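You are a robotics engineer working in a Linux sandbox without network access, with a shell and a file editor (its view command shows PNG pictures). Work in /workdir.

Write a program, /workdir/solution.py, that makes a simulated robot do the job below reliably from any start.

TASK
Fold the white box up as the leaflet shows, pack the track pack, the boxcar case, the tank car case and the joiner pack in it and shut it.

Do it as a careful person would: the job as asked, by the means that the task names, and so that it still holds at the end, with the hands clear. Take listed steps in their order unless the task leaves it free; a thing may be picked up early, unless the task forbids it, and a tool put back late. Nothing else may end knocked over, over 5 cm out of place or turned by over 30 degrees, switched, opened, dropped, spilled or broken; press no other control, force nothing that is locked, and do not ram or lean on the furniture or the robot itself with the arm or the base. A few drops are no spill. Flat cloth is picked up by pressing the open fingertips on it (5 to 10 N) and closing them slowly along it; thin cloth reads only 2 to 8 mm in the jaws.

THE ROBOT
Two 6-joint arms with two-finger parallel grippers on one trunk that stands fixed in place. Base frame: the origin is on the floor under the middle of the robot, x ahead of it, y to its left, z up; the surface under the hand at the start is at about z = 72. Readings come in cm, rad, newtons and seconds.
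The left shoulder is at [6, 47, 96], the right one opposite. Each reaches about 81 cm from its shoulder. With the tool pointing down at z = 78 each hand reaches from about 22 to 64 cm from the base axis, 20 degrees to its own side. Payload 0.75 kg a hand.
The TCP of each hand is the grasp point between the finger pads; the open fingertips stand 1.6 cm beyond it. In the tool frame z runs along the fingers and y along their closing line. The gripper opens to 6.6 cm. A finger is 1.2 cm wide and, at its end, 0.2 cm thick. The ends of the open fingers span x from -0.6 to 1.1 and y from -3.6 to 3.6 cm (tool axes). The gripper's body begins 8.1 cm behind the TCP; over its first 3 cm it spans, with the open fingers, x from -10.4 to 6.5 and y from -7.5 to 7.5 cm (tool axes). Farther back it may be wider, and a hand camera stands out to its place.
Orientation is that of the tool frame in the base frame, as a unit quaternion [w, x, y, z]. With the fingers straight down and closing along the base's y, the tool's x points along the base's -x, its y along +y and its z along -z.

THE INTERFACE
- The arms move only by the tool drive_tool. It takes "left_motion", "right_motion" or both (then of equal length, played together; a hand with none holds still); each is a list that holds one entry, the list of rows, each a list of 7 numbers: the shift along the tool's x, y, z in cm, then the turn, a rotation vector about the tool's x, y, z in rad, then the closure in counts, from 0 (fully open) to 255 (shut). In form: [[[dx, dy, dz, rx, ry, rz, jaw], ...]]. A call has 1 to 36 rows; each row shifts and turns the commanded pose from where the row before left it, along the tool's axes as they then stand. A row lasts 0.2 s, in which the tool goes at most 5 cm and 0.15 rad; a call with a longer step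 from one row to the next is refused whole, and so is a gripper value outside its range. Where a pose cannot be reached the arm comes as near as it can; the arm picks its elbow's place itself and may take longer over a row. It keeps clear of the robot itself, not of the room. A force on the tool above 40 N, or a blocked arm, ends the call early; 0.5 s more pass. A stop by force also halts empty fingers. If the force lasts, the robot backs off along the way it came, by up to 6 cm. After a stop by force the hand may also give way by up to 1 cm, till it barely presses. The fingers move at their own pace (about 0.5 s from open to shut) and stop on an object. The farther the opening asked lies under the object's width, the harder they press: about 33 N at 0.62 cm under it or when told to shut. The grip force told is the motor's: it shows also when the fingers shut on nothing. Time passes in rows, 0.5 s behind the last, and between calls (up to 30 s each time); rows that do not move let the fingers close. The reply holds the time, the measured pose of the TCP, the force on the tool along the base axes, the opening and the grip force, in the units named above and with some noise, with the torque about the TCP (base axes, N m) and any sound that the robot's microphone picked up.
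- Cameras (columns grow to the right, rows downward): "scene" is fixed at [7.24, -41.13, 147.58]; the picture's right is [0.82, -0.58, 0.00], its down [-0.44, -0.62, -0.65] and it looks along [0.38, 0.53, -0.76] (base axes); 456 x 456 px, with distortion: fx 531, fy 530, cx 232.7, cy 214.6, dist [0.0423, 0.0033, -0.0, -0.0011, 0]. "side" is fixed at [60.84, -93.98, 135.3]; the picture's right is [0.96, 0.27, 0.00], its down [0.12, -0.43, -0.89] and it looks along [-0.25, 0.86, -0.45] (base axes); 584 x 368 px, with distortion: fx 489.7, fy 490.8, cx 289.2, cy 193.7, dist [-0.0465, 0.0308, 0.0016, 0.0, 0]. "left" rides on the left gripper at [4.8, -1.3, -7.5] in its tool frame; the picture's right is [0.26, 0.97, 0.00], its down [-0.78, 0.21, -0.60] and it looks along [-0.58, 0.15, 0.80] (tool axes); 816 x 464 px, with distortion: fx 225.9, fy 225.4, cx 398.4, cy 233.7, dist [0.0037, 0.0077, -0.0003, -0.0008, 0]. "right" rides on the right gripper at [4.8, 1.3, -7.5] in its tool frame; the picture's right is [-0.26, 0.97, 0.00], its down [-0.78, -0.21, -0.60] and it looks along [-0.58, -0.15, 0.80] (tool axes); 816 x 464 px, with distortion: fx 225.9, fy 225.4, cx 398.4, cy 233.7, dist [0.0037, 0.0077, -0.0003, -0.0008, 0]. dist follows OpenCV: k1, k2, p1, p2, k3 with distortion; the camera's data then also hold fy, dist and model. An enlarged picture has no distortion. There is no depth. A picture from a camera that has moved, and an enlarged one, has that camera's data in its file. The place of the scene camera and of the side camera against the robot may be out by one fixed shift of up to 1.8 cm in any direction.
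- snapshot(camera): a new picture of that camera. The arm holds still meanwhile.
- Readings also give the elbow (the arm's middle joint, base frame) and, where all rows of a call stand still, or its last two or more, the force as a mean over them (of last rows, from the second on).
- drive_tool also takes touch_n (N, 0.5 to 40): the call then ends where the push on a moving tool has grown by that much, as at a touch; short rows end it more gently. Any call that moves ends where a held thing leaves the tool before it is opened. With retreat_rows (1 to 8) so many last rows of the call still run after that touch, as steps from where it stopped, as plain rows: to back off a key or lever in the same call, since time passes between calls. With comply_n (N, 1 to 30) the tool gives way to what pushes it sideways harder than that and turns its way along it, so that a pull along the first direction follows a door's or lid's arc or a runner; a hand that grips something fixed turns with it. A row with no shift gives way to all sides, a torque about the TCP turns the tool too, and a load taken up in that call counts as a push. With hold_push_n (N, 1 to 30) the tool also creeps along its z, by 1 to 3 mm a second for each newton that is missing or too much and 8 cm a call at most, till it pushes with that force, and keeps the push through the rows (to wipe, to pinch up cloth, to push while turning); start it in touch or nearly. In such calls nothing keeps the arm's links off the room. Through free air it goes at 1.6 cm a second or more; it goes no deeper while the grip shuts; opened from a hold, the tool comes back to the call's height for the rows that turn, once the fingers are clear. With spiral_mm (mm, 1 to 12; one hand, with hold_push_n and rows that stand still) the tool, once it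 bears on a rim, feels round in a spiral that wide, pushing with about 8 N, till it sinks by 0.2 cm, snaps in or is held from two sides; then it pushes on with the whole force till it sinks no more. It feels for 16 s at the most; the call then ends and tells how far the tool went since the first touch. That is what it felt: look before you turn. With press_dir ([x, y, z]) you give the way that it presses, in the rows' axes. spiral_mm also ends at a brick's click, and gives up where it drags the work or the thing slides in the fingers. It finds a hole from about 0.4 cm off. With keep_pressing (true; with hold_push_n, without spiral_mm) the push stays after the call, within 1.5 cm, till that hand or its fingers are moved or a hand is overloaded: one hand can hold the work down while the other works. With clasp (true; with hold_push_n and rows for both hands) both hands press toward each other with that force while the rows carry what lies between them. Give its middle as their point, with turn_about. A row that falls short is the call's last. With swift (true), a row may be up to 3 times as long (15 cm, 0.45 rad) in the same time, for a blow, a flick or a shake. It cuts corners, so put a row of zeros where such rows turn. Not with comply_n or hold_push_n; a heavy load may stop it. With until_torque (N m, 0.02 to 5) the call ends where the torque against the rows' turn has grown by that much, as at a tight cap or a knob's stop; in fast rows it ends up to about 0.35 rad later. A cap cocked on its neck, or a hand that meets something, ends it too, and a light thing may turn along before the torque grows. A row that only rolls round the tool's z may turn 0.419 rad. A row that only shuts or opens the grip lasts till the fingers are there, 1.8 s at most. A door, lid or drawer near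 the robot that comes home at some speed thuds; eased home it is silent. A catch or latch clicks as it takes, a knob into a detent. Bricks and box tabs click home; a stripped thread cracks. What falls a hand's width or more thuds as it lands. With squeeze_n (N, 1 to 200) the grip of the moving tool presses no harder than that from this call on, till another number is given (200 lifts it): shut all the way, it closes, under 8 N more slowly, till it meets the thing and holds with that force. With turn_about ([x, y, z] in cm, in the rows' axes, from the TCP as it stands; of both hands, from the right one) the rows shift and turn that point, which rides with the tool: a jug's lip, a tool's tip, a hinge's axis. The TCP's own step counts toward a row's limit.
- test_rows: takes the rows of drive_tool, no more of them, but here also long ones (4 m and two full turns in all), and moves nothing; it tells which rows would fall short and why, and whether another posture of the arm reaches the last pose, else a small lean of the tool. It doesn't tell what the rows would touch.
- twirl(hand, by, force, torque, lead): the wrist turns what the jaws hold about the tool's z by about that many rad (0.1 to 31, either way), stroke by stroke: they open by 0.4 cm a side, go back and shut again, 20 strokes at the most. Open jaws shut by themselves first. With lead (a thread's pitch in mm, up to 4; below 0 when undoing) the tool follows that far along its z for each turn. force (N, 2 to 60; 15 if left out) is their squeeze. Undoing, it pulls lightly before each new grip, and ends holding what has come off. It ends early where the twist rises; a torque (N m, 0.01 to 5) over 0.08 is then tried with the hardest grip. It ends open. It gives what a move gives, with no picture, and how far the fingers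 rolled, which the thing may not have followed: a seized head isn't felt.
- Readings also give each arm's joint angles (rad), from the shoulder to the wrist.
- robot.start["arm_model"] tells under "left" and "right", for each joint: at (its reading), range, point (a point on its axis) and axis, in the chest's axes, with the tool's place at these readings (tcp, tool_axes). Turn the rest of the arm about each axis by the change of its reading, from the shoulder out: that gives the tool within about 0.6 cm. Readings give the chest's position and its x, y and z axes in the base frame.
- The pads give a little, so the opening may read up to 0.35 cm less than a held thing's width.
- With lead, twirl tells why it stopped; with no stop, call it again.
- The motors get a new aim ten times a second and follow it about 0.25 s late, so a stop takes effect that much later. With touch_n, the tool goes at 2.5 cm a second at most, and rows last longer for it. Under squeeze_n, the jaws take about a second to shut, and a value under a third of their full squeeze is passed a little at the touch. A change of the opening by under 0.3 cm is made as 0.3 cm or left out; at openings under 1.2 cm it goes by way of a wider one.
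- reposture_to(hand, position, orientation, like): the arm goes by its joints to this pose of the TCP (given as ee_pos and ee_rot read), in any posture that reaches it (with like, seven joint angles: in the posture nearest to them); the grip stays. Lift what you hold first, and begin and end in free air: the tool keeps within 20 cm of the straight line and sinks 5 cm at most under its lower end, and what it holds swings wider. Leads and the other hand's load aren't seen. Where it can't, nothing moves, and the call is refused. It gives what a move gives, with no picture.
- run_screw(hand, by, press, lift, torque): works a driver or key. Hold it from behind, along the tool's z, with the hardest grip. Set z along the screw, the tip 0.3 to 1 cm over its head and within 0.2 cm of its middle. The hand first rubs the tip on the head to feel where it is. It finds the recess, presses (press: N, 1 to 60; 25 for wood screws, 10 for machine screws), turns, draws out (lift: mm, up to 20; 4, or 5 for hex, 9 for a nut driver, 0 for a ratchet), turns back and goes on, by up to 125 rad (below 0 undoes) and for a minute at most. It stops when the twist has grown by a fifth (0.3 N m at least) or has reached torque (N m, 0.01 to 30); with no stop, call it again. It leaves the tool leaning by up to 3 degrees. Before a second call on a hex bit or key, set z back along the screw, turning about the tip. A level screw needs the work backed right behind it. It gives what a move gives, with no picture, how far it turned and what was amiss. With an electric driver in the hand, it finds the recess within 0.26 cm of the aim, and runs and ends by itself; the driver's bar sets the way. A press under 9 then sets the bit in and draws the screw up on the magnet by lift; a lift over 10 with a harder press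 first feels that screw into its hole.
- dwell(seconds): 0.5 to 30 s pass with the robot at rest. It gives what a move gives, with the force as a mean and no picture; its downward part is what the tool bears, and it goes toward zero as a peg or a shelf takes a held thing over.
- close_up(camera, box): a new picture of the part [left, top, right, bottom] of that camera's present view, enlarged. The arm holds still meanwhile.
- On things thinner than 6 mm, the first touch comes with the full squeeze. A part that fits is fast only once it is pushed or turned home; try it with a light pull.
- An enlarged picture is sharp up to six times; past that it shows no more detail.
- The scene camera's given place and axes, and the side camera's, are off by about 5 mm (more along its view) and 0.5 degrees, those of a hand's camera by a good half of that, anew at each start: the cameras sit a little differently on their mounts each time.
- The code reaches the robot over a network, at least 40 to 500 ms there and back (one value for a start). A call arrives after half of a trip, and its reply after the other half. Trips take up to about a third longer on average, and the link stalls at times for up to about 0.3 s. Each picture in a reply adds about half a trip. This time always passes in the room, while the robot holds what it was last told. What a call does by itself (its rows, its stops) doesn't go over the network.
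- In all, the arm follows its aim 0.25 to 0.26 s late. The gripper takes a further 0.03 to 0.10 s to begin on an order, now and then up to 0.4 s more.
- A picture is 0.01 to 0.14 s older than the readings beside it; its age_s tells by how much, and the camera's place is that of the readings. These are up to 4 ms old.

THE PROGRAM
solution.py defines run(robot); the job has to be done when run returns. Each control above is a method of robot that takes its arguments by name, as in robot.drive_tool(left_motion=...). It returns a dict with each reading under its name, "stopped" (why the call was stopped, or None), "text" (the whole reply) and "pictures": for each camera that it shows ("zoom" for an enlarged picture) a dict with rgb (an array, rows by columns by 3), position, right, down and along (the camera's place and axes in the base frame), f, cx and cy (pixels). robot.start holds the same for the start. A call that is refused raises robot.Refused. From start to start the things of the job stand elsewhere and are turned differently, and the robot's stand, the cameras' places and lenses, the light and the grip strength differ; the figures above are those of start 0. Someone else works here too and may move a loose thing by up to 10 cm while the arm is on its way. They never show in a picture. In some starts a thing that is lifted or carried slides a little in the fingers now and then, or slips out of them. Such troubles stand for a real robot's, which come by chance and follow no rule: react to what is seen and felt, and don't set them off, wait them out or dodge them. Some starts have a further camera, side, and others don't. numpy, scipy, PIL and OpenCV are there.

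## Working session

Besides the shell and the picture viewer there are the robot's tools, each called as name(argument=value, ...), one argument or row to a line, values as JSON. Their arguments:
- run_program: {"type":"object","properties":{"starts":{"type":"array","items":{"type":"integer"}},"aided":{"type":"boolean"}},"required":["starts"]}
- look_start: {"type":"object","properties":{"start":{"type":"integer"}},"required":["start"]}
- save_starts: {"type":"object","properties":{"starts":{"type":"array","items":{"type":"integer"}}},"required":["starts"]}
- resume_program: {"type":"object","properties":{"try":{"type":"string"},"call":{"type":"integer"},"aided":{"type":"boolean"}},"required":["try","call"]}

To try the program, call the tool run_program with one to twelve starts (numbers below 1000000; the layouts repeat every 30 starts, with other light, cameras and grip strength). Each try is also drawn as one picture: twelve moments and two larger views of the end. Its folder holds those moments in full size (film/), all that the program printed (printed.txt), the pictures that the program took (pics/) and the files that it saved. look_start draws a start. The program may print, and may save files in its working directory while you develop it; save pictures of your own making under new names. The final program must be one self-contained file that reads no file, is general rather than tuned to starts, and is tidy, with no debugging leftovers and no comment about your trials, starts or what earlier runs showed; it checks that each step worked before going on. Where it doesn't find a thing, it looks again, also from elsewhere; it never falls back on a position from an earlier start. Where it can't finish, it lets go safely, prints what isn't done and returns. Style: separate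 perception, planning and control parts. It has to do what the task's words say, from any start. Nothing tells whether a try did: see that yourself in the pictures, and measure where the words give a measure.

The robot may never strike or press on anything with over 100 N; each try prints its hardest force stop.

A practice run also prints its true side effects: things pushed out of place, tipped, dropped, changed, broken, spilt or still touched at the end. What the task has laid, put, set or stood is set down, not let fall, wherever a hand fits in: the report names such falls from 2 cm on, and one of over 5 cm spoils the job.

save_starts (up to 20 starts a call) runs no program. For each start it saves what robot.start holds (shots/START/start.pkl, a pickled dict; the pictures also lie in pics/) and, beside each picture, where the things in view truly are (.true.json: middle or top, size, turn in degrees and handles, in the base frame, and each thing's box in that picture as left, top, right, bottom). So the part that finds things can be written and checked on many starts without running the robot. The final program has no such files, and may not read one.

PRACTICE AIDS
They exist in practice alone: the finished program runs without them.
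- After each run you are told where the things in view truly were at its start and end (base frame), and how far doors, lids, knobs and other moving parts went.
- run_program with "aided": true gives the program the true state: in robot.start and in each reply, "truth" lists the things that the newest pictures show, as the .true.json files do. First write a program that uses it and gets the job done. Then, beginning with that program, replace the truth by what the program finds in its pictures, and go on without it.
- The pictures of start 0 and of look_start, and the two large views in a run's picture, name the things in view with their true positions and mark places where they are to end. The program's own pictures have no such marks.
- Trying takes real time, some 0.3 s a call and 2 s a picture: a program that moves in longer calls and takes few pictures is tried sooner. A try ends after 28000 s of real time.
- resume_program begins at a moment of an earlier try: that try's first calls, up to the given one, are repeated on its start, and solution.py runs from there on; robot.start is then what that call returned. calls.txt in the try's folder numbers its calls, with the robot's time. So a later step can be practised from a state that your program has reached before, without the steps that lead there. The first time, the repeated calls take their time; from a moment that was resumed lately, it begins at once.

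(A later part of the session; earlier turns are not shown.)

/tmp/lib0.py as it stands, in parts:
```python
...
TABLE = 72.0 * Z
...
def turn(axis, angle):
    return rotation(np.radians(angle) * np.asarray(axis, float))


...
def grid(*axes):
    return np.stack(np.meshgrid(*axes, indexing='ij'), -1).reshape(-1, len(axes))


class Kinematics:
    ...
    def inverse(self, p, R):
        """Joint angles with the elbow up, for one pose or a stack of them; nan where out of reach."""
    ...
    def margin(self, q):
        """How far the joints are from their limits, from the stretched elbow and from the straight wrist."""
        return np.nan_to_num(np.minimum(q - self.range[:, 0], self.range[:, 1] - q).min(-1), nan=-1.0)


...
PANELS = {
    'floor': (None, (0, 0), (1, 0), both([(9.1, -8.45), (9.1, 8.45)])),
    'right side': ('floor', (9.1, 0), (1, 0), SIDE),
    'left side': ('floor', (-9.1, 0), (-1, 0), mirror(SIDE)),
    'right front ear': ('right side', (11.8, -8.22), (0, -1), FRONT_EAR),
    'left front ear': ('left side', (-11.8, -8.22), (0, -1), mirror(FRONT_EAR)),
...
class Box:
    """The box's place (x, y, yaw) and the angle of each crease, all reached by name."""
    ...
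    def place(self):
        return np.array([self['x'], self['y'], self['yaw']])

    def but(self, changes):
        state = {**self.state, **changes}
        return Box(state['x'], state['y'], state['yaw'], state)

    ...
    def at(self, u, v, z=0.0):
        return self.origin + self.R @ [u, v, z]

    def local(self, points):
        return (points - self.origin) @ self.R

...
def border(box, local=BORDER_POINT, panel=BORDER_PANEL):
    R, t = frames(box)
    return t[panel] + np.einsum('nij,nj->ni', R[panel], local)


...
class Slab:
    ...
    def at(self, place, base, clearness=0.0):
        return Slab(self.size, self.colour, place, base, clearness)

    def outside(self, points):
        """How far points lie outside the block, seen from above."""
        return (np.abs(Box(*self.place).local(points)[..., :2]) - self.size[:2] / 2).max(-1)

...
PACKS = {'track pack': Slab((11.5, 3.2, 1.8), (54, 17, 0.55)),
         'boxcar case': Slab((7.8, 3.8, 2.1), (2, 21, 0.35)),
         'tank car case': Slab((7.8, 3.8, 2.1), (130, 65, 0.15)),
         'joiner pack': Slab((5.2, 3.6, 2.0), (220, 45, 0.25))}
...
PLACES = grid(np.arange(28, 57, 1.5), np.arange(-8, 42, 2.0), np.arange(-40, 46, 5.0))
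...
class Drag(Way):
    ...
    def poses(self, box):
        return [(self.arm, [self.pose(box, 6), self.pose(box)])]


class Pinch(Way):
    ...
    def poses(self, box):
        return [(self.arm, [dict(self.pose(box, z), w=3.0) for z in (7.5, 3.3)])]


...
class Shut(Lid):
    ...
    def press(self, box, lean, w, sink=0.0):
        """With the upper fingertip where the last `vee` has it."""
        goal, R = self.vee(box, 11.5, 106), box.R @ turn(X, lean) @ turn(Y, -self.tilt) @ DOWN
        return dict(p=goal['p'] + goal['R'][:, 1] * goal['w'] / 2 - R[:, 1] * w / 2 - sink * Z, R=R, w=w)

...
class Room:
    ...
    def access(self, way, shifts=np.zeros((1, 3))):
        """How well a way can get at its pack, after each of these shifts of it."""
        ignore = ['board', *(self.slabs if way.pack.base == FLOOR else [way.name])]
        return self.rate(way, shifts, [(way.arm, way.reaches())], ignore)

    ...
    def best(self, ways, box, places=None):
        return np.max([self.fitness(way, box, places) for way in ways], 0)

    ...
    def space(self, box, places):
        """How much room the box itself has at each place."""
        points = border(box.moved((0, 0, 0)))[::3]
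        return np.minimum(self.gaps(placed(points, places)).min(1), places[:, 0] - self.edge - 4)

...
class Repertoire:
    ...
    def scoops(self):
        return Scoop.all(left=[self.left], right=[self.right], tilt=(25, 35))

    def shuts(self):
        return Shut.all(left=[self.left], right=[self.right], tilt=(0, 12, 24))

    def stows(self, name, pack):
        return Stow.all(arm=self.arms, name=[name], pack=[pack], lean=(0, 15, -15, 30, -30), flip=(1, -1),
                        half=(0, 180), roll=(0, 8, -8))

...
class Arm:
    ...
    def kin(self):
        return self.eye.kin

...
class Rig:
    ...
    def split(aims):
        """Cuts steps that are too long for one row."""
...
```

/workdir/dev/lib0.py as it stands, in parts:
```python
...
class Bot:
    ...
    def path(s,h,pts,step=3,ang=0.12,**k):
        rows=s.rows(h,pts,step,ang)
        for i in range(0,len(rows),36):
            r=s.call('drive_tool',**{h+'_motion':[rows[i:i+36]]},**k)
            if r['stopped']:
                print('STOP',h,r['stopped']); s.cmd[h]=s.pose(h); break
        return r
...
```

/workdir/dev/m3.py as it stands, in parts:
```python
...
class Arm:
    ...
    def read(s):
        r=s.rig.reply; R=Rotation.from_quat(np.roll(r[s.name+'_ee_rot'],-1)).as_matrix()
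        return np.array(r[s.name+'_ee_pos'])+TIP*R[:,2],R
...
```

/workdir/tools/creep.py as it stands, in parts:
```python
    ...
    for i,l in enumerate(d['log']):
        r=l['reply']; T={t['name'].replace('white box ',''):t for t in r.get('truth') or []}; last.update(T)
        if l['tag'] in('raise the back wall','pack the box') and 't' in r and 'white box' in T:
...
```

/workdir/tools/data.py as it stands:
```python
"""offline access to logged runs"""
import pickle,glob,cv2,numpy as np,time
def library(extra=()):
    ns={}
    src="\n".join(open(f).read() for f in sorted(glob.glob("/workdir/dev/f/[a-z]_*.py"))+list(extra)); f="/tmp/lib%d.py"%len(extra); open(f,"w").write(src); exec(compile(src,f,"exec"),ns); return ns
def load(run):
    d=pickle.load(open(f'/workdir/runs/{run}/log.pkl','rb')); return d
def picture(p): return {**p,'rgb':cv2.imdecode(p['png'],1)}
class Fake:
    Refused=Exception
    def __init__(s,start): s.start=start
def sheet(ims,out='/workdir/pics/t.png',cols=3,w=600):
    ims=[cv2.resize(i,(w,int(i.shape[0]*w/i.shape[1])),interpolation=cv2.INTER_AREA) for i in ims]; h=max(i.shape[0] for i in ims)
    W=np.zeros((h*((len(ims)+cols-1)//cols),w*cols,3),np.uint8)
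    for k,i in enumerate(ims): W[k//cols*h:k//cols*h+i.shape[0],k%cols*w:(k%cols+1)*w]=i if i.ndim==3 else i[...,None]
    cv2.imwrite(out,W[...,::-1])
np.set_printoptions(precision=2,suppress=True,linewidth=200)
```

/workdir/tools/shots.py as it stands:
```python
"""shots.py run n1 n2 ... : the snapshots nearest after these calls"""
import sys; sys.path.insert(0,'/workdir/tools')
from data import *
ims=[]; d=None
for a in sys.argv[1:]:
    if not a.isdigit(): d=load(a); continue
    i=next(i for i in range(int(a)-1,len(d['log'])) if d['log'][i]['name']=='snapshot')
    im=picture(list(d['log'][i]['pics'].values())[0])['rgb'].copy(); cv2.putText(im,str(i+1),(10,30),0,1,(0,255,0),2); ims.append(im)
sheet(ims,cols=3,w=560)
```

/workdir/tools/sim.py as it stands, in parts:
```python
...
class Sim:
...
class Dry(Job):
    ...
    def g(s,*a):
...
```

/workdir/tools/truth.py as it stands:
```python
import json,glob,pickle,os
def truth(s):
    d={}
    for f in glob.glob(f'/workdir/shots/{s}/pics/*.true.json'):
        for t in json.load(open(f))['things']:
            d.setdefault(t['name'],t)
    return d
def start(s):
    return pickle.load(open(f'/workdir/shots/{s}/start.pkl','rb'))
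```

```bash
cd /workdir; grep -n "pack the box" runs/064_start59/diag.txt | head -2; awk '/== raise the back/{f=1} f' runs/064_start59/diag.txt | cut -c1-190 | head -42
```

```text
80:#767 t2096 == pack the box 
116:#936 t2613 == pack the box 1
#715 t1943 == raise the back wall 
#715 t1943 shift [ 32.85  27.1  -35.75] [31. 18.  5.]
#722 t1964 obs 40 l 2 cpu1  x 33.0(-0.1) y 27.3(-0.2) yaw -36.7(+0.8)  
#724 t1974 app looked again
#734 t1993 obs 41 l 2 cpu1  x 30.9(+0.1) y 18.5(-0.3) yaw 4.3(+0.4)  
#742 t2019 obs 42 r 2 cpu1  x 30.9(+0.2) y 18.5(-0.4) yaw 4.3(+0.2)  
#743 t2024 app looked again
#767 t2096 obs 43 l 2 cpu3  x 31.1(+0.1) y 18.4(-0.4) yaw 3.3(+1.1) bw 37.5(-5.5) l 7.5(+5.9)  
#767 t2096 == pack the box 
#772 t2115 spot track  2 0.74 0.6  [39.9 -3.8 50.5] err [ 0.3 -0.1  1.2] z [72.6, 74.4] tilt 0
#772 t2115 spot boxca  2 1.00 0.6  [ 50.3 -13.2  51. ] err [ 0.5 -0.1  0.7] z [72.6, 74.7] tilt 0
#772 t2115 spot tank   2 0.92 0.6  [45.  -8.6 43.2] err [ 0.3 -0.2 -0.1] z [72.6, 74.7] tilt 0
#772 t2115 spot joine  2 0.85 0.6  [34.7  0.8 39.8] err [ 0.2 -0.3 -1.6] z [72.6, 74.6] tilt 0
#776 t2165 spot joine  1 0.74 0.6  [34.6  1.  40.8] err [ 0.1 -0.1 -0.6] z [72.6, 74.6] tilt 0
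#776 t2165 carry joiner pack left 0 0 2.1 2.1
#798 t2205 obs 44 l 2 cpu1  x 31.1(+0.1) y 18.4(-0.4) yaw 3.3(+1.0) {'bw': (38, 32), 'l': (8, 12)} 
#798 t2205 spot joine  3 0.92 0.16  [2.2 4.4] err [-0.  -0.2 -0.4] z [72.2, 74.2] tilt 0
#805 t2230 spot track  2 1.00 0.6  [39.7 -3.9 50. ] err [ 0.2 -0.2  0.7] z [72.6, 74.4] tilt 0
#805 t2230 spot boxca  2 0.95 0.6  [ 50.1 -13.4  50.5] err [ 0.3 -0.3  0.2] z [72.6, 74.7] tilt 0
#805 t2230 spot tank   2 0.85 0.6  [44.9 -8.8 42. ] err [ 0.2 -0.4 -1.3] z [72.6, 74.7] tilt 0
#805 t2230 shift [31.25 18.01  4.33] [28. 18.  0.]
#813 t2286 obs 45 l 2 cpu1  x 31.1(+0.3) y 18.4(-0.3) yaw 3.3(+1.2) {'l': (8, 12)} 
#815 t2297 app looked again
#827 t2319 obs 46 l 2 cpu1  x 27.6(+0.2) y 18.3(-0.3) yaw -0.7(+0.7)  
#830 t2334 spot boxca  1 1.00 0.6  [ 50.2 -13.4  50.5] err [ 0.4 -0.3  0.2] z [72.6, 74.7] tilt 0
#830 t2334 carry boxcar case right 30 8 1.1 1.0
#851 t2369 obs 47 r 2 cpu1  x 27.4(+0.1) y 17.8(-0.4) yaw -0.7(+0.7) {'l': (7, 11)} 
#851 t2369 spot boxca  3 0.89 0.16  [ 0.3 -2.3] err [ 0.3 -0.3  0.2] z [72.2, 74.3] tilt 0
#855 t2377 spot track  2 1.00 0.6  [39.9 -3.8 50. ] err [ 0.3 -0.1  0.7] z [72.6, 74.4] tilt 0
#855 t2377 spot tank   2 0.99 0.6  [45.  -8.6 44. ] err [ 0.3 -0.2  0.7] z [72.6, 74.7] tilt 0
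#855 t2377 shift [27.54 17.38 -0.03] [ 28.  16. -35.]
#864 t2429 obs 48 l 2 cpu1  x 27.4(+0.1) y 17.8(-0.2) yaw -0.7(+0.7) {'bw': (35, 31), 'l': (7, 12)} 
#866 t2440 app looked again
#882 t2476 obs 49 l 4 cpu6  x 26.4(+0.0) y 15.5(-0.3) yaw -38.7(+1.1) {'rlw': (97, 101)} tilt 1
#885 t2488 spot tank   1 0.85 0.6  [45.2 -9.7 43.8] err [ 0.1 -0.2 -0.5] z [72.6, 74.7] tilt 0
#885 t2488 carry tank car case right 15 0 1.9 1.9
#907 t2523 obs 50 r 2 cpu1  x 26.7(-0.0) y 15.3(-0.2) yaw -40.7(+1.2)  tilt 1
#907 t2523 spot tank   3 0.89 0.16  [ 4.5 -2.4] err [ 0.1 -0.2  0.8] z [72.3, 74.5] tilt 1
#911 t2530 spot track  2 0.90 0.6  [40.3 -5.  49.8] err [ 0.3 -0.1 -0.5] z [72.6, 74.4] tilt 0
#916 t2571 spot track  1 0.50 0.6  [40.4 -4.8 52.7] err [0.4 0.1 2.4] z [72.6, 74.4] tilt 0
#916 t2571 carry track pack left -30 -8 0.4 0.4
#929 t2597 TROUBLE Trouble('stopped in row 1 (left hand): the force on the tool passed its limit at 42 N (the readings are from after the stop); the commanded pose is now the measured one') 
```

```bash
cd /workdir; grep -h -A4 "RAKE" runs/064_start*/diag.txt | cut -c1-160 | head -20; grep -h "carry " runs/06[34]_start*/diag.txt | awk '{print $(NF-4),$(NF-3),$(NF-2),$(NF-1),$NF}' | sort | uniq -c | sort -k2 | tr '\n' ';'; echo; python3 tools/dump.py 064_start59 917 930; cat tools/simpack.py
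```

```text
#934 t2835 RAKE boxcar case
#939 t2862 spot boxca  1 0.70 0.6  [ 58.   -2.1 -61.2] err [-0.3  0.3 -0.6] z [72.6, 74.7] tilt 0
#945 t2872 raked to [ 50.52  -8.07 -61.25]
#951 t2896 spot boxca  2 0.88 0.6  [ 53.  -7. -62.] err [-0.1 -0.1 -1.4] z [72.6, 74.7] tilt 0
#953 t2908 spot boxca  1 1.00 0.6  [ 52.9  -6.9 -62. ] err [-0.1  0.  -1.4] z [72.6, 74.7] tilt 0
      1 left -30 -8 0.4 0.4;      1 left -30 0 1.1 1.1;      2 left 0 0 2.1 0.3;      1 left 0 0 2.1 0.5;      1 left 0 0 2.1 0.6;      1 left 0 0 2.1 2.1;      1 left 15 0 1.5 1.5;      1 right 15 -8 0.7 0.7;      1 right 15 0 1.9 1.9;      1 right 15 0 2.0 1.9;      1 right 30 -8 0.8 0.8;      1 right 30 -8 1.5 1.2;      1 right 30 0 1.6 1.0;      2 right 30 0 1.8 1.7;      1 right 30 0 2.1 0.9;      1 right 30 0 2.2 1.0;      1 right 30 0 2.2 2.2;      1 right 30 8 1.1 1.0;      1 right 30 8 1.5 1.1;
064_start59 box [ 26.75  15.03 -39.54]
917 l r3 [23.29 -6.5   4.65] lean 9 -29 F [-4.  1.  2.] w 5.39 0.1   
918 l r1 [22.92 -6.62  3.48] lean 8 -29 F [-15.   1.   3.] w 5.39 0.1   
919 l r1 [23.02 -6.69  3.74] lean 8 -30 F [-13.   2.   2.] w 5.39 0.0   
920 l r4 [23.17 -6.7   1.69] lean 8 -30 F [-14.   2.   4.] w 5.39 0.1   
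921 l r4 [23.27 -6.63  1.46] lean 8 -30 F [-14.   2.   5.] w 3.26 20.7 22  
922 l r2 [22.88 -6.54  2.13] lean 8 -30 F [16. -3. -7.] w 3.26 20.4   
923 l r36 [ 9.24 -2.67 12.66] lean 3 -31 F [11. -1. -4.] w 3.26 20.6   
924 l r23 [-4.44 -0.22 11.82] lean 0 -31 F [ 6. -2. -4.] w 3.26 20.9   
925 l r3 [-4.49 -0.11  6.7 ] lean 0 -30 F [ 2. -1.  3.] w 3.26 20.9   
926 l r1 [-5.   -0.07  6.65] lean -0 -30 F [ 6. -3. -6.] w 3.23 21.4   
927 l r1 [-5.06  0.03  6.96] lean -0 -30 F [ 5.  0. -6.] w 3.23 20.8   
928 l r6 [-4.41 -0.33  2.73] lean 1 -31 F [-11.   5.  30.] w 3.12 17.4   
929 l r1 [-4.32 -0.39  2.73] lean 1 -31 F [1. 1. 1.] w 3.12 17.5  stopped in row 1 (left hand): the force on the tool passed its limit at 42 N (the readings are from after the stop); the commanded pose is now the measured one 
930 l r7 [-4.15  3.16  9.14] lean 2 -31 F [-0. -0. -5.] w 4.11 0.2   
"""mock from the packing on (true calibration)"""
import sys; sys.argv,args=sys.argv[:1],sys.argv[1:]
src=open('/workdir/tools/sim.py').read().split("if __name__==")[0]; exec(compile(src,'sim','exec'))
V='-v' in args
for n in map(int,[a for a in args if a!='-v']):
    m=Sim(n); j=Dry(m); t0=time.time(); print('LAYOUT',n,{k[:4]:v.place.round().astype(int).tolist() for k,v in m.room.slabs.items()},flush=True)
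    for a in j.arms: a.eye.learn(m.eyes[a.name].values); a.eye.grey=np.full(3,150.); a.sync(); j.samples[a]=a.look()
    j.room=copy.deepcopy(m.room); j.lookouts={a:Lookouts(a,j.room) for a in j.arms}; j.views=[1]
    box=m.box.but({**{k:90 for k in PANELS if 'side' in k or 'ear' in k or k in('front wall','wall top','inner wall')},'right lid wing':99,'left lid wing':99,'lid flap':50})
    j.box=m.box=box.moved(j.room.site(box,j.ways.scoops(),j.ways.movers(box),[j.ways.shuts()])).but({'back wall':37,'lid':8})
    if V: print('   box',j.box.place)
    try: print(j.achieve('fill',j.fill) and j.achieve('review',j.review),j.tries.values(),'robot %.0f cpu %.0f'%(m.r['t'],time.time()-t0),flush=True)
    except SystemExit: sheet(m.shots)
    except Exception: traceback.print_exc(limit=-4)
```

```bash
cd /workdir; cat tools/sim.py; cat tools/ed.py
```

```text
"""rendering dry run: perfect (skewed) arms, the box follows the program's belief with noise"""
import sys,os,traceback; sys.path.insert(0,'/workdir/tools'); sys.path.insert(0,'/workdir/dev')
from data import *
from truth import start
from scipy.spatial import ConvexHull
L=library(); globals().update(L)
ROOMS=pickle.load(open('/workdir/dev/rooms.pkl','rb'))
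L['FRICTION'][:]=0
Arm.aim=lambda self,q,F: self.nominal.forward(q)
Arm.bear=lambda *a:None
class Refused(Exception): pass
COL={'joiner pack':(50,90,190),'tank car case':(50,150,70),'boxcar case':(190,50,45),'track pack':(230,200,40),'board':(200,150,100)}
def hulls(w):
    jaw=JAW+[0,w/2,0]; inner=jaw*[1,0,1]+[0,w/2,0]
    a=np.r_[jaw,inner]; return [ConvexHull(x).equations for x in (a,a*[1,-1,1],BODY[:10],BODY[10:])]
def surface(box):
    pts=[]
    for name,(_,_,_,o) in PANELS.items():
        pts.append(np.array([box.on(name,*p) for p in CELLS[name]]))
    return np.concatenate(pts+[border(box)])
CELLS={}
for k,name in enumerate(PANELS):
    g=grid(np.arange(-15,15,1.0),np.arange(-20,35,1.0)); CELLS[name]=g[View.pick(PANEL_MAP,g*20+800)==k]
    if not len(CELLS[name]): CELLS[name]=np.array([PANELS[name][1]])
class Sim:
    Refused=Refused
    def __init__(s,n):
        s.rng=np.random.default_rng(n); s.start=start(n%30); r=ROOMS[n%30]; leaf=r['leaf'].copy()
        if n%30 in(12,17): leaf=np.array([r['box'][0]+25,25,0])
        edge=r['edge'] if 37<leaf[0]-r['edge']<45 else leaf[0]-41
        s.room=Room(edge,r['wall'] if r['wall']>60 else 75,leaf); s.room.slabs={'board':BOARD.at(r['board'],0),**{k:PACKS[k].at(p,0.6) for k,p in r['packs'].items()}}
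        s.box=Box(*r['box']); s.r={k:v for k,v in s.start.items() if k not in('pictures','arm_model')}; s.r['text']=''; s.r['stopped']=None
        s.eyes={a.name:a.eye for a in Rig(Fake(s.start)).arms}; s.q={a.name:a.joints() for a in Rig(Fake(s.start)).arms}
        for e in s.eyes.values(): e.learn(s.rng.normal(size=17)*Eye.SPREAD*0.5)
        s.held={}; s.calls=s.pics=0; s.travelling=False; s.tag=''; s.warned=set(); s.worst={}; s.shots=[]
    def warn(s,kind,msg):
        if (s.tag,kind) not in s.warned or (kind in('hands','room','box') and msg[1]<s.worst[s.tag,kind]-0.5): s.warned.add((s.tag,kind)); s.worst[s.tag,kind]=msg[1]; print('   !!',s.tag,kind,*msg)
    def links(s,h):
        p,R,pts,_=s.eyes[h].kin.chain(s.q[h]); t=np.linspace(0,1,8)[:,None]
        return np.r_[pts[1]+(pts[2]-pts[1])*t,pts[2]+(pts[3]-pts[2])*t,pts[3]+(p-12*R[:,2]-pts[3])*t], p+hand_points(s.r[h+'_grip_width'])@R.T
    def put(s,h,p,R):
        e=s.eyes[h]; q=e.nominal.inverse(p-TABLE+1.6*R[:,2],R)
        if e.nominal.margin(q)<-0.05: s.warn('reach',(h,p)); return
        s.q[h]=q; s.r[h+'_ee_pos']=list(p); s.r[h+'_ee_rot']=list(np.roll(Rotation.from_matrix(R).as_quat(),1))
    def check(s,h):
        links,hand=s.links(h); o='left' if h=='right' else 'right'; l2,h2=s.links(o)
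        g=s.room.gaps(hand,list(PACKS)+['board'] if not s.travelling else list(s.held.get(h,[])[:1])).min()
        if g<0.1: s.warn('room',(h,round(g,1),hand[0].round()))
        g=s.room.gaps(links,s.room.slabs).min()
        if g<3: s.warn('links-room',(h,round(g,1)))
        d=np.linalg.norm(links[:,None]-l2,axis=2).min()
        if d<9: s.warn('links',(h,round(d,1)))
        p,R=s.eyes[h].kin.forward(s.q[h]); H=hulls(s.r[h+'_grip_width'])
        loc=(h2-p)@R; d=min((loc@E[:,:3].T+E[:,3]).max(1).min() for E in H)
        if d<0.15: s.warn('hands',(h,round(d,1),s.travelling,s.job.box.local(p).round(),R[:,0].round(1)))
        if s.travelling:
            loc=(s.surf-p)@R; d=min((loc@E[:,:3].T+E[:,3]).max(1).min() for E in H)
            if d<0.3: s.warn('box',(h,round(d,1),p.round()))
    def drive_tool(s,**k):
        s.calls+=1; n=max(len(k.get(h+'_motion',[[]])[0]) for h in('left','right')); assert 1<=n<=36
        if s.travelling: s.surf=surface(s.job.box)
        for i in range(n):
          for h in('left','right'):
            if h+'_motion' not in k: continue
            row=k[h+'_motion'][0][i]
            if np.linalg.norm(row[:3])>5 or (np.linalg.norm(row[3:6])>0.15): raise Refused('step %s'%row)
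            p=np.array(s.r[h+'_ee_pos']); R=Rotation.from_quat(np.roll(s.r[h+'_ee_rot'],-1)).as_matrix()
            s.put(h,p+R@row[:3],R@rotation(row[3:6])); w=6.59*(1-row[6]/255); p,R=s.eyes[h].kin.forward(s.q[h])
            if h in s.held:
                name,width,dp,dR=s.held[h]; c=p+R@dp; s.room.slabs[name]=PACKS[name].at(np.r_[c[:2],heading((R@dR)[:,0])],c[2])
                if w>width+0.2:
                    del s.held[h]
                    if abs(c[2]-0.16)>0.5: s.warn('drop',(name,c))
                    s.inbox=getattr(s,'inbox',{}); s.inbox[name]=s.box.local(c),heading((R@dR)[:,0])-s.box['yaw']
                else: w=width
            else:
                for name in PACKS:
                    place,base=s.room.slabs[name].place,s.room.slabs[name].base
                    if abs(w-1)<0.05 and np.linalg.norm(p-np.r_[place[:2],s.room.slabs[name].top])<1.6 and p[2]<s.room.slabs[name].top+0.4: s.room.slabs[name]=PACKS[name].at(np.r_[p[:2],place[2]],base); continue
                    if np.linalg.norm(p-np.r_[place[:2],base+0.8])<0.8:
                        width=np.abs(R[:,1]@turn(Z,place[2]))[:2]@PACKS[name].size[:2]; width=min(PACKS[name].size[:2],key=lambda a:abs(a-width))
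                        if w<width: s.held[h]=name,width,(np.r_[place[:2],base]-p)@R,R.T@turn(Z,place[2]); w=width
            s.r[h+'_grip_width']=round(w,2)
            if i%2==0: s.check(h)
        s.r['t']+=0.8+0.2*n
        return dict(s.r)
    def reposture_to(s,hand,position,orientation,**k):
        s.put(hand,np.array(position),Rotation.from_quat(np.roll(orientation,-1)).as_matrix()); return dict(s.r)
    def dwell(s,seconds): s.r['t']+=seconds; s.calls+=1; return dict(s.r)
    def snapshot(s,camera):
        s.pics+=1; s.r['t']+=0.4; e=s.eyes[camera]; pic=dict(s.start['pictures'][camera]); pos,ax=e.camera(s.q[camera])
        u,v=np.meshgrid(np.arange(816.),np.arange(464.)); x,y=(u-pic['cx'])/pic['f'],(v-pic['cy'])/pic['fy']; pic['dist']=np.zeros(5)
        rays=(np.stack([x,y,0*x+1],-1)@ax.T).astype(np.float32); t=np.where(rays[...,2]<-0.01,-pos[2]/np.minimum(rays[...,2],-0.01),1e4); g=pos+t[...,None]*rays
        img=np.where((g[...,0]>s.room.edge)&(g[...,1]<s.room.wall)&(t<1e4),150.,np.where(np.abs(g[...,1]-s.room.wall)<0.7,100,np.where(g[...,1]>s.room.wall,160,110)))[...,None]*np.array([1,1,1.]); depth=t+0.05
        def poly(pts,col):
            d=(pts-pos)@ax; out=[]
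            for a,b in zip(d,np.roll(d,-1,0)):
                if a[2]>0.5: out.append(a)
                if (a[2]>0.5)!=(b[2]>0.5): out.append(a+(b-a)*(0.5-a[2])/(b[2]-a[2]))
            if len(out)<3: return
            d=np.array(out); px=np.c_[pic['cx']+pic['f']*d[:,0]/d[:,2],pic['cy']+pic['fy']*d[:,1]/d[:,2]]
            m=np.zeros((464*2,816*2),np.uint8); cv2.fillPoly(m,[np.round((px*2+0.5)*16).astype(np.int32)],255,shift=4); m=cv2.resize(m,(816,464),interpolation=cv2.INTER_AREA); i=np.nonzero(m)
            n=unit(np.cross(pts-pts[0],np.roll(pts,-1,0)-pts[0]).sum(0)); n*=np.sign(n@(pos-pts[0])); tt=((pts[0]-pos)@n)/np.minimum(rays[i]@n,-1e-4)
            ok=tt<depth[i]+0.02; i=tuple(a[ok] for a in i); a=m[i][:,None]/255; a=np.where(np.abs(img[i]-np.array(col)*(0.68+0.32*max(n[2],-0.5))).max(1,keepdims=True)<3,1,a)
            img[i]=img[i]*(1-a)+a*np.array(col)*(0.68+0.32*max(n[2],-0.5)+0.03*n[0]); depth[i]=np.where(a[:,0]>0.5,tt[ok],depth[i])
        for name,(_,_,_,o) in PANELS.items(): poly(np.array([s.box.on(name,*p) for p in o]),(235,230,220))
        for name,(_,_,_,o) in PANELS.items():
            for a,b in zip(o,o[1:]+o[:1]):
                k=np.linalg.norm(BORDER_POINT[:,:2]-(np.array(a)+b)/2,axis=1)+9*(BORDER_PANEL!=list(PANELS).index(name))
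                if RIM[k.argmin()] and abs(s.box.frame(name)[0][2,2])<0.95: poly(np.array([s.box.on(name,*a,-0.08),s.box.on(name,*b,-0.08),s.box.on(name,*b,0.08),s.box.on(name,*a,0.08)]),(130,95,60))
        lf=s.room.leaflet; poly(np.array([lf.at(0,-21,0),lf.at(0,21,0),lf.at(13,21,26),lf.at(13,-21,26)]),(300,300,300))
        for name,sl in s.room.slabs.items():
            place,base=sl.place,sl.base
            a,b,c=PACKS.get(name,BOARD).size; B=Box(*place); cs=[(a/2,b/2),(-a/2,b/2),(-a/2,-b/2),(a/2,-b/2)]
            for c0,c1 in zip(cs,cs[1:]+cs[:1]): poly(np.array([B.at(*c0,base),B.at(*c1,base),B.at(*c1,base+c),B.at(*c0,base+c)]),COL[name])
            poly(np.array([B.at(*p,base+c) for p in cs]),COL[name])
        p,R=e.kin.forward(s.q[camera])
        for side in(1,-1):
            d=(p+((FINGER+[0,s.r[camera+'_grip_width']/2,0])*[1,side,1])@R.T-pos)@ax; d[:,2]=np.maximum(d[:,2],0.01)
            cv2.fillConvexPoly(img,cv2.convexHull(np.c_[pic['cx']+pic['f']*(d[:,0]/d[:,2]).clip(-9,9),pic['cy']+pic['fy']*(d[:,1]/d[:,2]).clip(-9,9)].astype(np.int32)),(25,25,25))
        pic['rgb']=(img+s.rng.normal(size=(464,816,1))*2).clip(0,255).astype(np.uint8); p,R=e.nominal.forward(s.q[camera]); A=R@e.mount[1]
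        pic.update(position=p+R@e.mount[0]+TABLE,right=A[:,0],down=A[:,1],along=A[:,2]); s.shots=s.shots[-5:]+[pic['rgb']]
        return dict(pictures={camera:pic},text='',stopped=None)
class Dry(Job):
    def __init__(s,m): super().__init__(m); s.m=m; m.job=s
    def follow(s):
        m=s.m; b=s.box
        m.box=b.but({**{k:b[k]+m.rng.normal()*d for k,d in zip(PLACE,(0.3,0.3,1))},**{k:b[k]+m.rng.normal()*1.5 for k in s.names}})
        for name,(c,yaw) in getattr(m,'inbox',{}).items(): m.room.slabs[name]=PACKS[name].at(np.r_[m.box.at(*c)[:2],yaw+m.box['yaw']],0.16)
    def observe(s,arm):
        s.names=[n for g in s.doubts for n in g]; s.follow(); t0=time.time(); n0=s.m.pics
        try: super().observe(arm)
        finally:
            d={k:round(s.box[k]-s.m.box[k],1) for k in[*PLACE,*s.names]}
            if V or max(map(abs,d.values()))>2 or s.m.pics-n0>2: print('   obs',s.m.tag,arm.name,s.m.pics-n0,'%.1fs'%(time.time()-t0),s.box.place.round(1),{k:float(v) for k,v in d.items()})
    def travel(s,arm,goal):
        s.m.travelling=True
        try: super().travel(arm,goal)
        finally: s.m.travelling=False
    def map_room(s,views):
        super().map_room(views); r,t=s.room,s.m.room
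        if abs(r.edge-t.edge)>1 or abs(r.wall-t.wall)>2 or np.abs(r.leaflet.place-t.leaflet.place).max()>3: print('   room',len(views),r.edge,t.edge,r.wall,t.wall,r.leaflet.place,t.leaflet.place)
    def lift_edge(s,way): super().lift_edge(way); return True
    def latch(s,way,box): s.rig.clicks=2; super().latch(way,box)
    def rake(s,name): print('   rake',name,s.room.slabs[name].place.round(1)); super().rake(name); print('     to',s.room.slabs[name].place.round(1))
    def carry(s,way):
        s.m.tag='carry '+way.name
        if V: print('   carry',way.name,way.arm.name,way.lean,way.roll,round(way.limit,1),round(s.room.fitness(way,s.box),1))
        super().carry(way)
    def rock(s,*a): r=super().rock(*a); return r+8*(r>78)
    def shift(s,place):
        if V: print('   shift',s.box.place.round(1),place)
        super().shift(place)
def wrap(name):
    f=getattr(Job,name)
    def g(s,*a):
        s.m.tag=name+str(a[0] if a else ''); t0,c0=s.m.r['t'],time.time()
        try: return f(s,*a)
        except Trouble: 
            if V: traceback.print_exc(limit=-2)
            s.m.fails=getattr(s.m,'fails',0)+1
            if s.m.fails>2: traceback.print_exc(limit=-2); raise SystemExit
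            raise
        finally:
            if V: print(s.m.tag,'robot %.0f cpu %.0f'%(s.m.r['t']-t0,time.time()-c0),s.box and s.box.place.round(1),flush=True)
    setattr(Dry,name,g)
for name in 'survey raise_flap fold_ears fold_front raise_back fill review shut'.split(): wrap(name)
if __name__=='__main__':
    V='-v' in sys.argv
    for n in map(int,[a for a in sys.argv[1:] if a!='-v']):
        m=Sim(n); t0=time.time(); print('LAYOUT',n,flush=True)
        try: print('undone',Dry(m).work(),'robot %.0f calls %d pics %d cpu %.0f'%(m.r['t'],m.calls,m.pics,time.time()-t0),flush=True)
        except SystemExit: sheet(m.shots)
        except Exception: traceback.print_exc(limit=-4); sheet(m.shots) if m.shots else 0
A,B,C,D,E=['/workdir/dev/f/'+x for x in 'a_geometry.py b_perception.py c_planning.py d_control.py e_job.py'.split()]
def sub(f,a,b,n=1):
    s=open(f).read(); assert s.count(a)>=1,(f,a); open(f,'w').write(s.replace(a,b) if n==0 else s.replace(a,b,n))
```

```bash
cd /workdir; python3 - <<'E'
import sys; sys.path.insert(0,'/workdir/tools')
from dump import *
d=load('064_start59')
for i in (907,916,921,922,924,927,928,929,930):
    T={t['name'].replace('white box ',''):t for t in d['log'][i-1]['reply'].get('truth') or []}
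    b=T['white box']; B=Box(*b['centre'][:2],b['yaw'])
    print(i,b['centre'],b['yaw'],b['tilt'],{k[:5]:(B.local(np.array(t['centre'])-TABLE).round(1).tolist(),round(t['yaw']-b['yaw']),t['tilt']) for k,t in T.items() if k in PACKS},{''.join(w[0] for w in k.split()):v['now'] for k,v in T.items() if 'now' in v and ('back' in k or 'side' in k)})
E
python3 tools/shots.py 064_start59 907 916 931
```

```text
907 [26.8, 14.8, 72.2] -41.0 1 {'track': ([23.3, -6.7, 1.5], 91, 0), 'boxca': ([-2.6, -3.2, 1.3], 89, 1), 'tank ': ([4.5, -2.4, 1.4], 90, 1), 'joine': ([1.9, 4.4, 1.4], -1, 1)} {'rs': 89.2, 'rbe': 90.0}
916 [26.8, 14.8, 72.2] -41.0 1 {'track': ([23.3, -6.7, 1.5], 91, 0), 'boxca': ([-2.6, -3.2, 1.3], 89, 1), 'tank ': ([4.5, -2.4, 1.4], 90, 1), 'joine': ([1.9, 4.4, 1.4], -1, 1)} {'rs': 89.2, 'rbe': 89.9, 'bw': 31.1}
921 [26.8, 14.8, 72.2] -41.0 1 {'track': ([23.1, -6.7, 1.5], 91, 0), 'boxca': ([-2.6, -3.2, 1.3], 89, 1), 'tank ': ([4.5, -2.4, 1.4], 90, 1), 'joine': ([1.9, 4.4, 1.4], -1, 1)} {'rs': 89.2, 'rbe': 89.9, 'bw': 31.1}
922 [26.8, 14.8, 72.2] -41.0 1 {'track': ([22.7, -6.5, 2.2], 91, 1), 'boxca': ([-2.6, -3.2, 1.3], 89, 1), 'tank ': ([4.5, -2.4, 1.4], 90, 1), 'joine': ([1.9, 4.4, 1.4], -1, 1)} {'rs': 89.2, 'rbe': 89.9, 'bw': 31.1}
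924 [26.8, 14.8, 72.2] -41.0 1 {'track': ([-4.7, -0.5, 11.8], 89, 8), 'boxca': ([-2.6, -3.2, 1.3], 89, 1), 'tank ': ([4.5, -2.4, 1.4], 90, 1), 'joine': ([1.9, 4.4, 1.4], -1, 1)} {'ls': 90.7, 'lbe': 89.2, 'bw': 31.1, 'rbe': 89.9, 'rs': 89.2}
927 [26.8, 14.8, 72.2] -41.0 1 {'track': ([-5.3, -0.3, 6.9], 89, 8), 'boxca': ([-2.6, -3.2, 1.3], 89, 1), 'tank ': ([4.5, -2.4, 1.4], 90, 1), 'joine': ([1.9, 4.4, 1.4], -1, 1)} {'ls': 90.7, 'lbe': 89.2, 'bw': 31.1, 'rbe': 89.9, 'rs': 89.2}
928 [26.8, 14.8, 72.1] -41.0 0 {'track': ([-4.7, -0.5, 3.1], 90, 3), 'boxca': ([-2.4, -3.2, 1.2], 89, 0), 'tank ': ([4.5, -2.4, 1.3], 90, 0), 'joine': ([1.9, 4.4, 1.2], -1, 0)} {'ls': 90.7, 'lbe': 89.2, 'bw': 31.1, 'rbe': 89.9, 'rs': 89.2}
929 [26.8, 14.7, 72.1] -41.0 0 {'track': ([-4.7, -0.5, 3.2], 90, 2), 'boxca': ([-2.4, -3.2, 1.2], 89, 0), 'tank ': ([4.4, -2.4, 1.3], 90, 0), 'joine': ([1.8, 4.5, 1.2], -1, 0)} {'ls': 90.7, 'lbe': 89.2, 'bw': 31.1, 'rbe': 89.9, 'rs': 89.2}
930 [26.8, 14.7, 72.2] -41.0 1 {'track': ([-5.8, -0.4, 1.8], 87, 91), 'boxca': ([-2.0, -3.2, 1.3], 87, 1), 'tank ': ([4.5, -2.3, 1.4], 90, 1), 'joine': ([1.8, 4.5, 1.3], -1, 1)} {'lbe': 89.2, 'ls': 90.7, 'bw': 31.1, 'rbe': 89.9, 'rs': 89.2}
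```

View /workdir/pics/t.png

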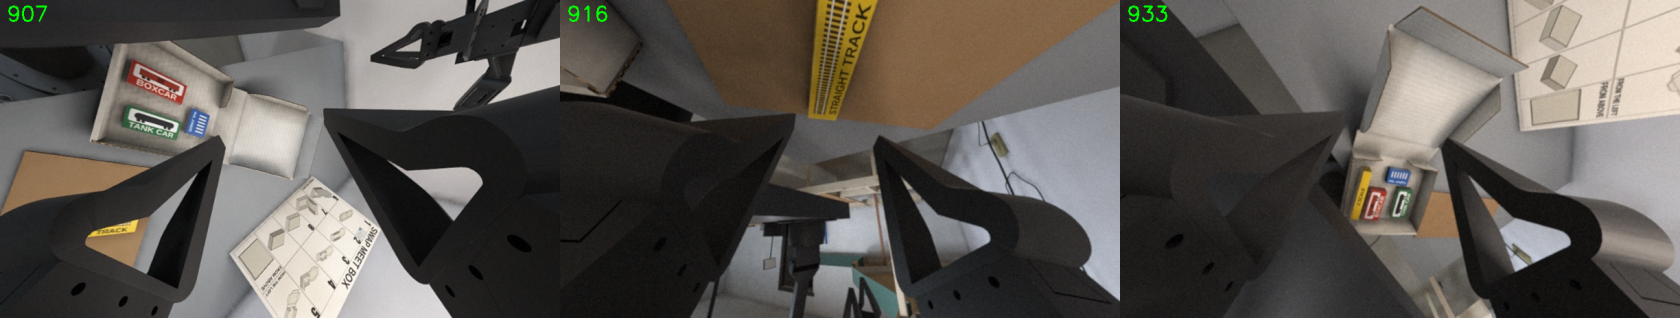

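```bash
cd /workdir; cat > tools/lay.py <<'E'
import sys; sys.argv,args=sys.argv[:1],sys.argv[1:]
src=open('/workdir/tools/sim.py').read().split("if __name__==")[0]; exec(compile(src,'sim','exec'))
for n in range(30):
    m=Sim(n); j=Dry(m); r=m.room
    gap=r.slabs['board'].outside(border(m.box)).min()
    box=m.box.but({**{k:90 for k in PANELS if 'side' in k or 'ear' in k or k in('front wall','wall top','inner wall')},'right lid wing':99,'left lid wing':99,'lid flap':50})
    a=r.best(j.ways.scoops(),box,PLACES); P=PLACES[a>0]; a=a[a>0]; b=r.best(j.ways.shuts(),box,P); c=r.space(box,P)
    both=np.min([a,b,c],0); k=both.argmax()
    direct=[]
    for name in PACKS:
        ways=j.ways.stows(name,r.slabs[name])
        for w in ways: w.limit=r.access(w)[0]
        ways.sort(key=lambda w:w.limit); lim=ways[-1].limit
        ways=list({(w.arm,w.lean,w.flip):w for w in ways if w.limit>0.3}.values())
        direct.append((r.best(ways,box,P) if ways else 0*a-1,lim))
    cnt=np.sum([d>0.9 for d,_ in direct],0)
    print(n,'gap %.1f edge %.0f leaf %.0f'%(gap,r.edge,r.leaflet['x']),'both %.1f'%both[k],P[k],'n>.9:',(both>0.9).sum(),'n>1.3:',(both>1.3).sum(),'direct',cnt[both>min(0.9,both[k]-0.01)].max(),cnt[both>min(1.3,both[k]-0.01)].max(),'access',[round(l,1) for _,l in direct],flush=True)
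E
python3 tools/lay.py | sed 's/np.float64//g'
```

```text
0 gap 3.2 edge 22 leaf 63 both 2.5 [32.5 10.   0. ] n>.9: 204 n>1.3: 158 direct 4 4 access [(2.1), (1.9), (1.9), (2.3)]
1 gap -0.1 edge 22 leaf 63 both 2.5 [40.  6. -5.] n>.9: 264 n>1.3: 178 direct 4 4 access [(2.2), (1.8), (1.9), (2.5)]
2 gap 7.4 edge 23 leaf 64 both 1.7 [31. 14.  5.] n>.9: 16 n>1.3: 8 direct 3 3 access [(2.2), (1.9), (1.9), (1.8)]
3 gap 2.2 edge 28 leaf 67 both 0.8 [32.5 16.   5. ] n>.9: 0 n>1.3: 0 direct 3 3 access [(2.0), (2.0), (2.0), (1.0)]
4 gap 4.2 edge 24 leaf 68 both 2.5 [32.5 10.   0. ] n>.9: 172 n>1.3: 125 direct 4 4 access [(2.2), (1.8), (1.8), (2.2)]
5 gap 3.6 edge 19 leaf 60 both 2.5 [32.5 12.   0. ] n>.9: 39 n>1.3: 23 direct 2 2 access [(2.1), (0.7), (1.9), (2.5)]
6 gap 6.6 edge 19 leaf 57 both 2.5 [32.5 12.   0. ] n>.9: 38 n>1.3: 21 direct 3 3 access [(2.2), (1.1), (1.6), (2.5)]
7 gap 9.2 edge 23 leaf 63 both 2.5 [32.5 10.   0. ] n>.9: 325 n>1.3: 239 direct 4 4 access [(2.1), (1.8), (1.8), (2.5)]
8 gap -5.5 edge 22 leaf 60 both 2.5 [32.5 10.   0. ] n>.9: 244 n>1.3: 176 direct 4 4 access [(2.1), (1.8), (1.9), (2.5)]
9 gap 5.1 edge 25 leaf 63 both 2.5 [32.5 10.   0. ] n>.9: 135 n>1.3: 99 direct 4 4 access [(2.2), (1.9), (1.9), (2.3)]
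10 gap 3.7 edge 22 leaf 60 both 2.5 [38.5  8.  -5. ] n>.9: 375 n>1.3: 256 direct 4 4 access [(2.1), (1.9), (1.9), (2.3)]
11 gap 7.9 edge 17 leaf 58 both 0.9 [31. 14.  5.] n>.9: 1 n>1.3: 0 direct 4 4 access [(2.2), (1.3), (1.7), (2.5)]
12 gap 1.0 edge 28 leaf 69 both 2.4 [34. 12.  0.] n>.9: 58 n>1.3: 25 direct 4 3 access [(2.0), (1.8), (1.8), (2.2)]
13 gap 5.7 edge 31 leaf 75 both 1.5 [37. 14. 10.] n>.9: 5 n>1.3: 2 direct 3 2 access [(2.0), (1.0), (1.8), (2.5)]
14 gap 5.6 edge 16 leaf 55 both 0.3 [31. 18.  0.] n>.9: 0 n>1.3: 0 direct 1 1 access [(2.0), (1.7), (1.9), (2.4)]
15 gap 2.9 edge 21 leaf 63 both 2.5 [32.5 10.   0. ] n>.9: 383 n>1.3: 278 direct 4 4 access [(2.1), (1.9), (1.9), (2.5)]
16 gap 9.5 edge 34 leaf 75 both 1.7 [40. 12. 10.] n>.9: 7 n>1.3: 3 direct 1 1 access [(0.8), (1.9), (1.8), (-2.2)]
17 gap 2.5 edge 32 leaf 74 both 0.7 [41.5 14.  15. ] n>.9: 0 n>1.3: 0 direct 0 0 access [(1.8), (1.9), (1.8), (0.9)]
18 gap 0.4 edge 22 leaf 63 both 1.7 [31. 14.  5.] n>.9: 10 n>1.3: 3 direct 3 3 access [(2.2), (1.9), (1.9), (2.3)]
19 gap 2.2 edge 23 leaf 64 both 2.5 [32.5 10.   0. ] n>.9: 78 n>1.3: 51 direct 3 3 access [(2.1), (0.5), (1.9), (2.5)]
20 gap 0.1 edge 26 leaf 70 both 1.7 [35.5 14.  10. ] n>.9: 16 n>1.3: 3 direct 3 3 access [(2.0), (0.5), (1.6), (1.9)]
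21 gap 1.9 edge 27 leaf 68 both 2.5 [34. 10.  0.] n>.9: 72 n>1.3: 46 direct 3 3 access [(2.1), (-10.0), (1.0), (2.5)]
22 gap 3.9 edge 36 leaf 77 both 0.8 [41.5 12.   5. ] n>.9: 0 n>1.3: 0 direct 0 0 access [(1.8), (1.8), (1.7), (0.2)]
23 gap 6.0 edge 30 leaf 71 both 2.5 [37. 10. -5.] n>.9: 209 n>1.3: 156 direct 4 4 access [(2.0), (1.9), (1.9), (1.5)]
24 gap 6.2 edge 26 leaf 65 both 2.3 [ 44.5   2.  -10. ] n>.9: 296 n>1.3: 183 direct 3 3 access [(2.2), (0.1), (1.9), (2.5)]
25 gap 0.8 edge 17 leaf 61 both 2.5 [32.5 10.   0. ] n>.9: 195 n>1.3: 150 direct 4 4 access [(2.1), (1.8), (1.9), (2.5)]
26 gap 14.5 edge 26 leaf 67 both 2.5 [38.5  8.  -5. ] n>.9: 465 n>1.3: 320 direct 3 3 access [(2.2), (-10.0), (1.7), (2.5)]
27 gap 1.5 edge 22 leaf 66 both 2.5 [32.5 10.   0. ] n>.9: 160 n>1.3: 116 direct 4 4 access [(2.1), (1.9), (1.9), (2.3)]
28 gap 7.6 edge 27 leaf 70 both 2.5 [40.  6. -5.] n>.9: 333 n>1.3: 194 direct 4 4 access [(2.2), (1.9), (1.9), (2.3)]
29 gap 3.2 edge 28 leaf 69 both 0.3 [32.5 18.   0. ] n>.9: 0 n>1.3: 0 direct 1 1 access [(2.1), (1.8), (1.8), (2.4)]
```

```bash
cd /workdir; cat > tools/lay2.py <<'E'
import sys; sys.argv,args=sys.argv[:1],sys.argv[1:]
src=open('/workdir/tools/sim.py').read().split("if __name__==")[0]; exec(compile(src,'sim','exec'))
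PL=grid(np.arange(27, 57, 1.0), np.arange(-8, 32, 1.0), np.arange(-40, 46, 5.0))
for n in (2,3,11,13,14,16,17,18,20,22,29):
    m=Sim(n); j=Dry(m); r=m.room; e=copy.copy(r); e.slabs={'board':r.slabs['board']}
    box=m.box.but({**{k:90 for k in PANELS if 'side' in k or 'ear' in k or k in('front wall','wall top','inner wall')},'right lid wing':99,'left lid wing':99,'lid flap':50})
    b=e.best(j.ways.shuts(),box,PL); P=PL[b>0]; b=b[b>0]; a=r.best(j.ways.scoops(),box,P); c=r.space(box,P); c2=r.space(box.but({'back wall':37,'lid':8}),P)
    s=np.minimum(b,c2); k=s.argmax(); both=np.min([a,b,c],0); l=both.argmax()
    print(n,'board',r.slabs['board'].place.round(),'shut %.1f'%s[k],P[k],'(%.1f %.1f) scoop there %.1f'%(b[k],c2[k],a[k]),'| both %.1f'%both[l],P[l],'%.1f %.1f %.1f'%(a[l],b[l],c[l]),flush=True)
E
python3 tools/lay2.py
```

```text
2 board [ 43.  -8. -14.] shut 2.3 [30. 14.  0.] (2.3 2.5) scoop there 0.6 | both 1.9 [34. 13. -5.] 2.2 2.1 1.9
3 board [44. -4. -9.] shut 1.4 [33. 16. 10.] (1.4 1.4) scoop there 0.2 | both 0.9 [35. 15.  5.] 1.6 1.1 0.9
11 board [ 40.  -3. 205.] shut 1.8 [29. 15.  0.] (2.1 1.8) scoop there -0.2 | both 1.0 [30. 14.  5.] 1.3 2.2 1.0
13 board [ 52.  -9. 158.] shut 1.8 [38. 13. 10.] (1.8 1.8) scoop there 2.1 | both 1.8 [38. 13. 10.] 2.1 1.8 1.8
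14 board [ 45.  -3. 163.] shut 0.7 [31. 17.  5.] (0.7 0.9) scoop there 1.3 | both 0.7 [31. 17.  5.] 1.3 0.7 0.9
16 board [52. -6.  2.] shut 1.7 [40. 12. 10.] (1.7 2.1) scoop there 2.0 | both 1.7 [40. 12. 10.] 2.0 1.7 2.1
17 board [53. -8. 97.] shut 1.1 [38. 13. 15.] (1.7 1.1) scoop there 1.2 | both 1.1 [38. 13. 15.] 1.2 1.7 1.1
18 board [37. -8. 31.] shut 2.3 [30. 14.  0.] (2.3 2.8) scoop there 0.6 | both 1.7 [31. 13.  5.] 1.9 2.4 1.7
20 board [ 53.  -8. 160.] shut 1.9 [32. 14. -5.] (1.9 2.1) scoop there 1.7 | both 1.7 [36. 14. 10.] 2.0 1.8 1.7
22 board [ 52.  -8. -16.] shut 0.8 [41. 12. 10.] (1.1 0.8) scoop there 1.8 | both 0.8 [41. 12. 10.] 1.8 1.1 0.8
29 board [ 42.  -7. 137.] shut 0.5 [37. 18. 15.] (0.5 0.8) scoop there 0.1 | both 0.2 [33. 18.  0.] 0.2 0.3 0.8
```

```bash
cd /workdir; cat > /tmp/t.py <<'E'
import sys; sys.argv,args=sys.argv[:1],sys.argv[1:]
src=open('/workdir/tools/sim.py').read().split("if __name__==")[0]; exec(compile(src,'sim','exec'))
m=Sim(29); j=Dry(m)
def ymax(arm,g,x,yaw):
    ys=np.arange(0,45,0.25); ok=[arm.kin.margin(arm.kin.inverse(Box(x,y,yaw).at(*g['p']),turn(Z,yaw)@g['R']))>0.05 for y in ys]
    k=np.flatnonzero(ok); return (ys[k[0]],ys[k[-1]]) if len(k) else None
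B=Box()
for x,yaw in (33,0),(41,10),(37,-10):
  for way in j.ways.shuts():
    print(x,yaw,'tilt',way.tilt,'R',[ymax(j.right,g,x,yaw)[1] for g in way.poses(B)[1][1]+[way.press(B,20,4.6),way.press(B,25,5.2),way.press(B,25,6.5,2.3)]])
  print('   L',[ymax(j.left,g,x,yaw) for g in way.poses(B)[0][1]])
  for way in j.ways.scoops(): print('   scoop',way.tilt,'R',[ymax(j.right,g,x,yaw)[1] for g in way.poses(B)[1][1]],'L',[ymax(j.left,g,x,yaw) for g in way.poses(B)[0][1]])
E
python3 /tmp/t.py | sed 's/np.float64//g; s/[()]//g'
```

```text
33 0 tilt 0 R [28.5, 35.75, 13.75, 24.75, 19.0, 20.0, 21.75, 22.0]
33 0 tilt 12 R [28.5, 35.75, 16.25, 26.5, 20.75, 22.0, 23.75, 23.75]
33 0 tilt 24 R [28.5, 35.75, 18.0, 27.0, 21.75, 22.75, 24.5, 24.5]
   L [0.0, 44.75, 0.0, 44.75, 0.0, 44.75, 0.0, 44.75, 0.0, 44.75, 0.0, 44.75, 0.0, 44.75]
   scoop 25 R [18.25, 17.25, 23.25] L [0.0, 39.5, 0.0, 44.75, 0.0, 44.75, 0.0, 44.75, 0.0, 44.75]
   scoop 35 R [18.75, 17.5, 23.0] L [0.0, 39.5, 0.0, 44.75, 0.0, 44.75, 0.0, 44.75, 0.0, 44.75]
41 10 tilt 0 R [19.0, 26.0, 7.75, 17.0, 12.25, 13.25, 14.75, 14.5]
41 10 tilt 12 R [19.0, 26.0, 12.25, 20.75, 16.0, 17.0, 18.5, 18.5]
41 10 tilt 24 R [19.0, 26.0, 16.0, 23.25, 18.75, 19.75, 21.0, 21.0]
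   L [0.0, 44.75, 0.0, 44.75, 0.0, 44.75, 0.0, 44.75, 0.0, 44.75, 0.0, 44.75, 0.0, 44.75]
   scoop 25 R [15.75, 14.75, 20.0] L [0.0, 41.25, 0.0, 44.75, 0.0, 44.75, 0.0, 44.75, 0.0, 44.75]
   scoop 35 R [17.5, 16.25, 21.0] L [0.0, 41.25, 0.0, 44.75, 0.0, 44.75, 0.0, 44.75, 0.0, 44.75]
37 -10 tilt 0 R [28.25, 35.75, 12.25, 24.25, 18.0, 19.0, 21.0, 21.0]
37 -10 tilt 12 R [28.25, 35.75, 14.0, 25.0, 19.0, 20.25, 22.0, 22.25]
37 -10 tilt 24 R [28.25, 35.75, 15.25, 24.75, 19.5, 20.5, 22.25, 22.25]
   L [0.0, 44.75, 0.0, 44.75, 0.0, 44.75, 0.0, 44.75, 0.0, 44.75, 0.0, 44.75, 0.0, 44.75]
   scoop 25 R [15.5, 14.5, 20.75] L [0.0, 29.5, 0.0, 43.75, 0.0, 44.75, 0.0, 44.75, 0.0, 44.75]
   scoop 35 R [15.75, 14.5, 20.0] L [0.0, 29.5, 0.0, 43.75, 0.0, 44.75, 0.0, 44.75, 0.0, 44.75]
```

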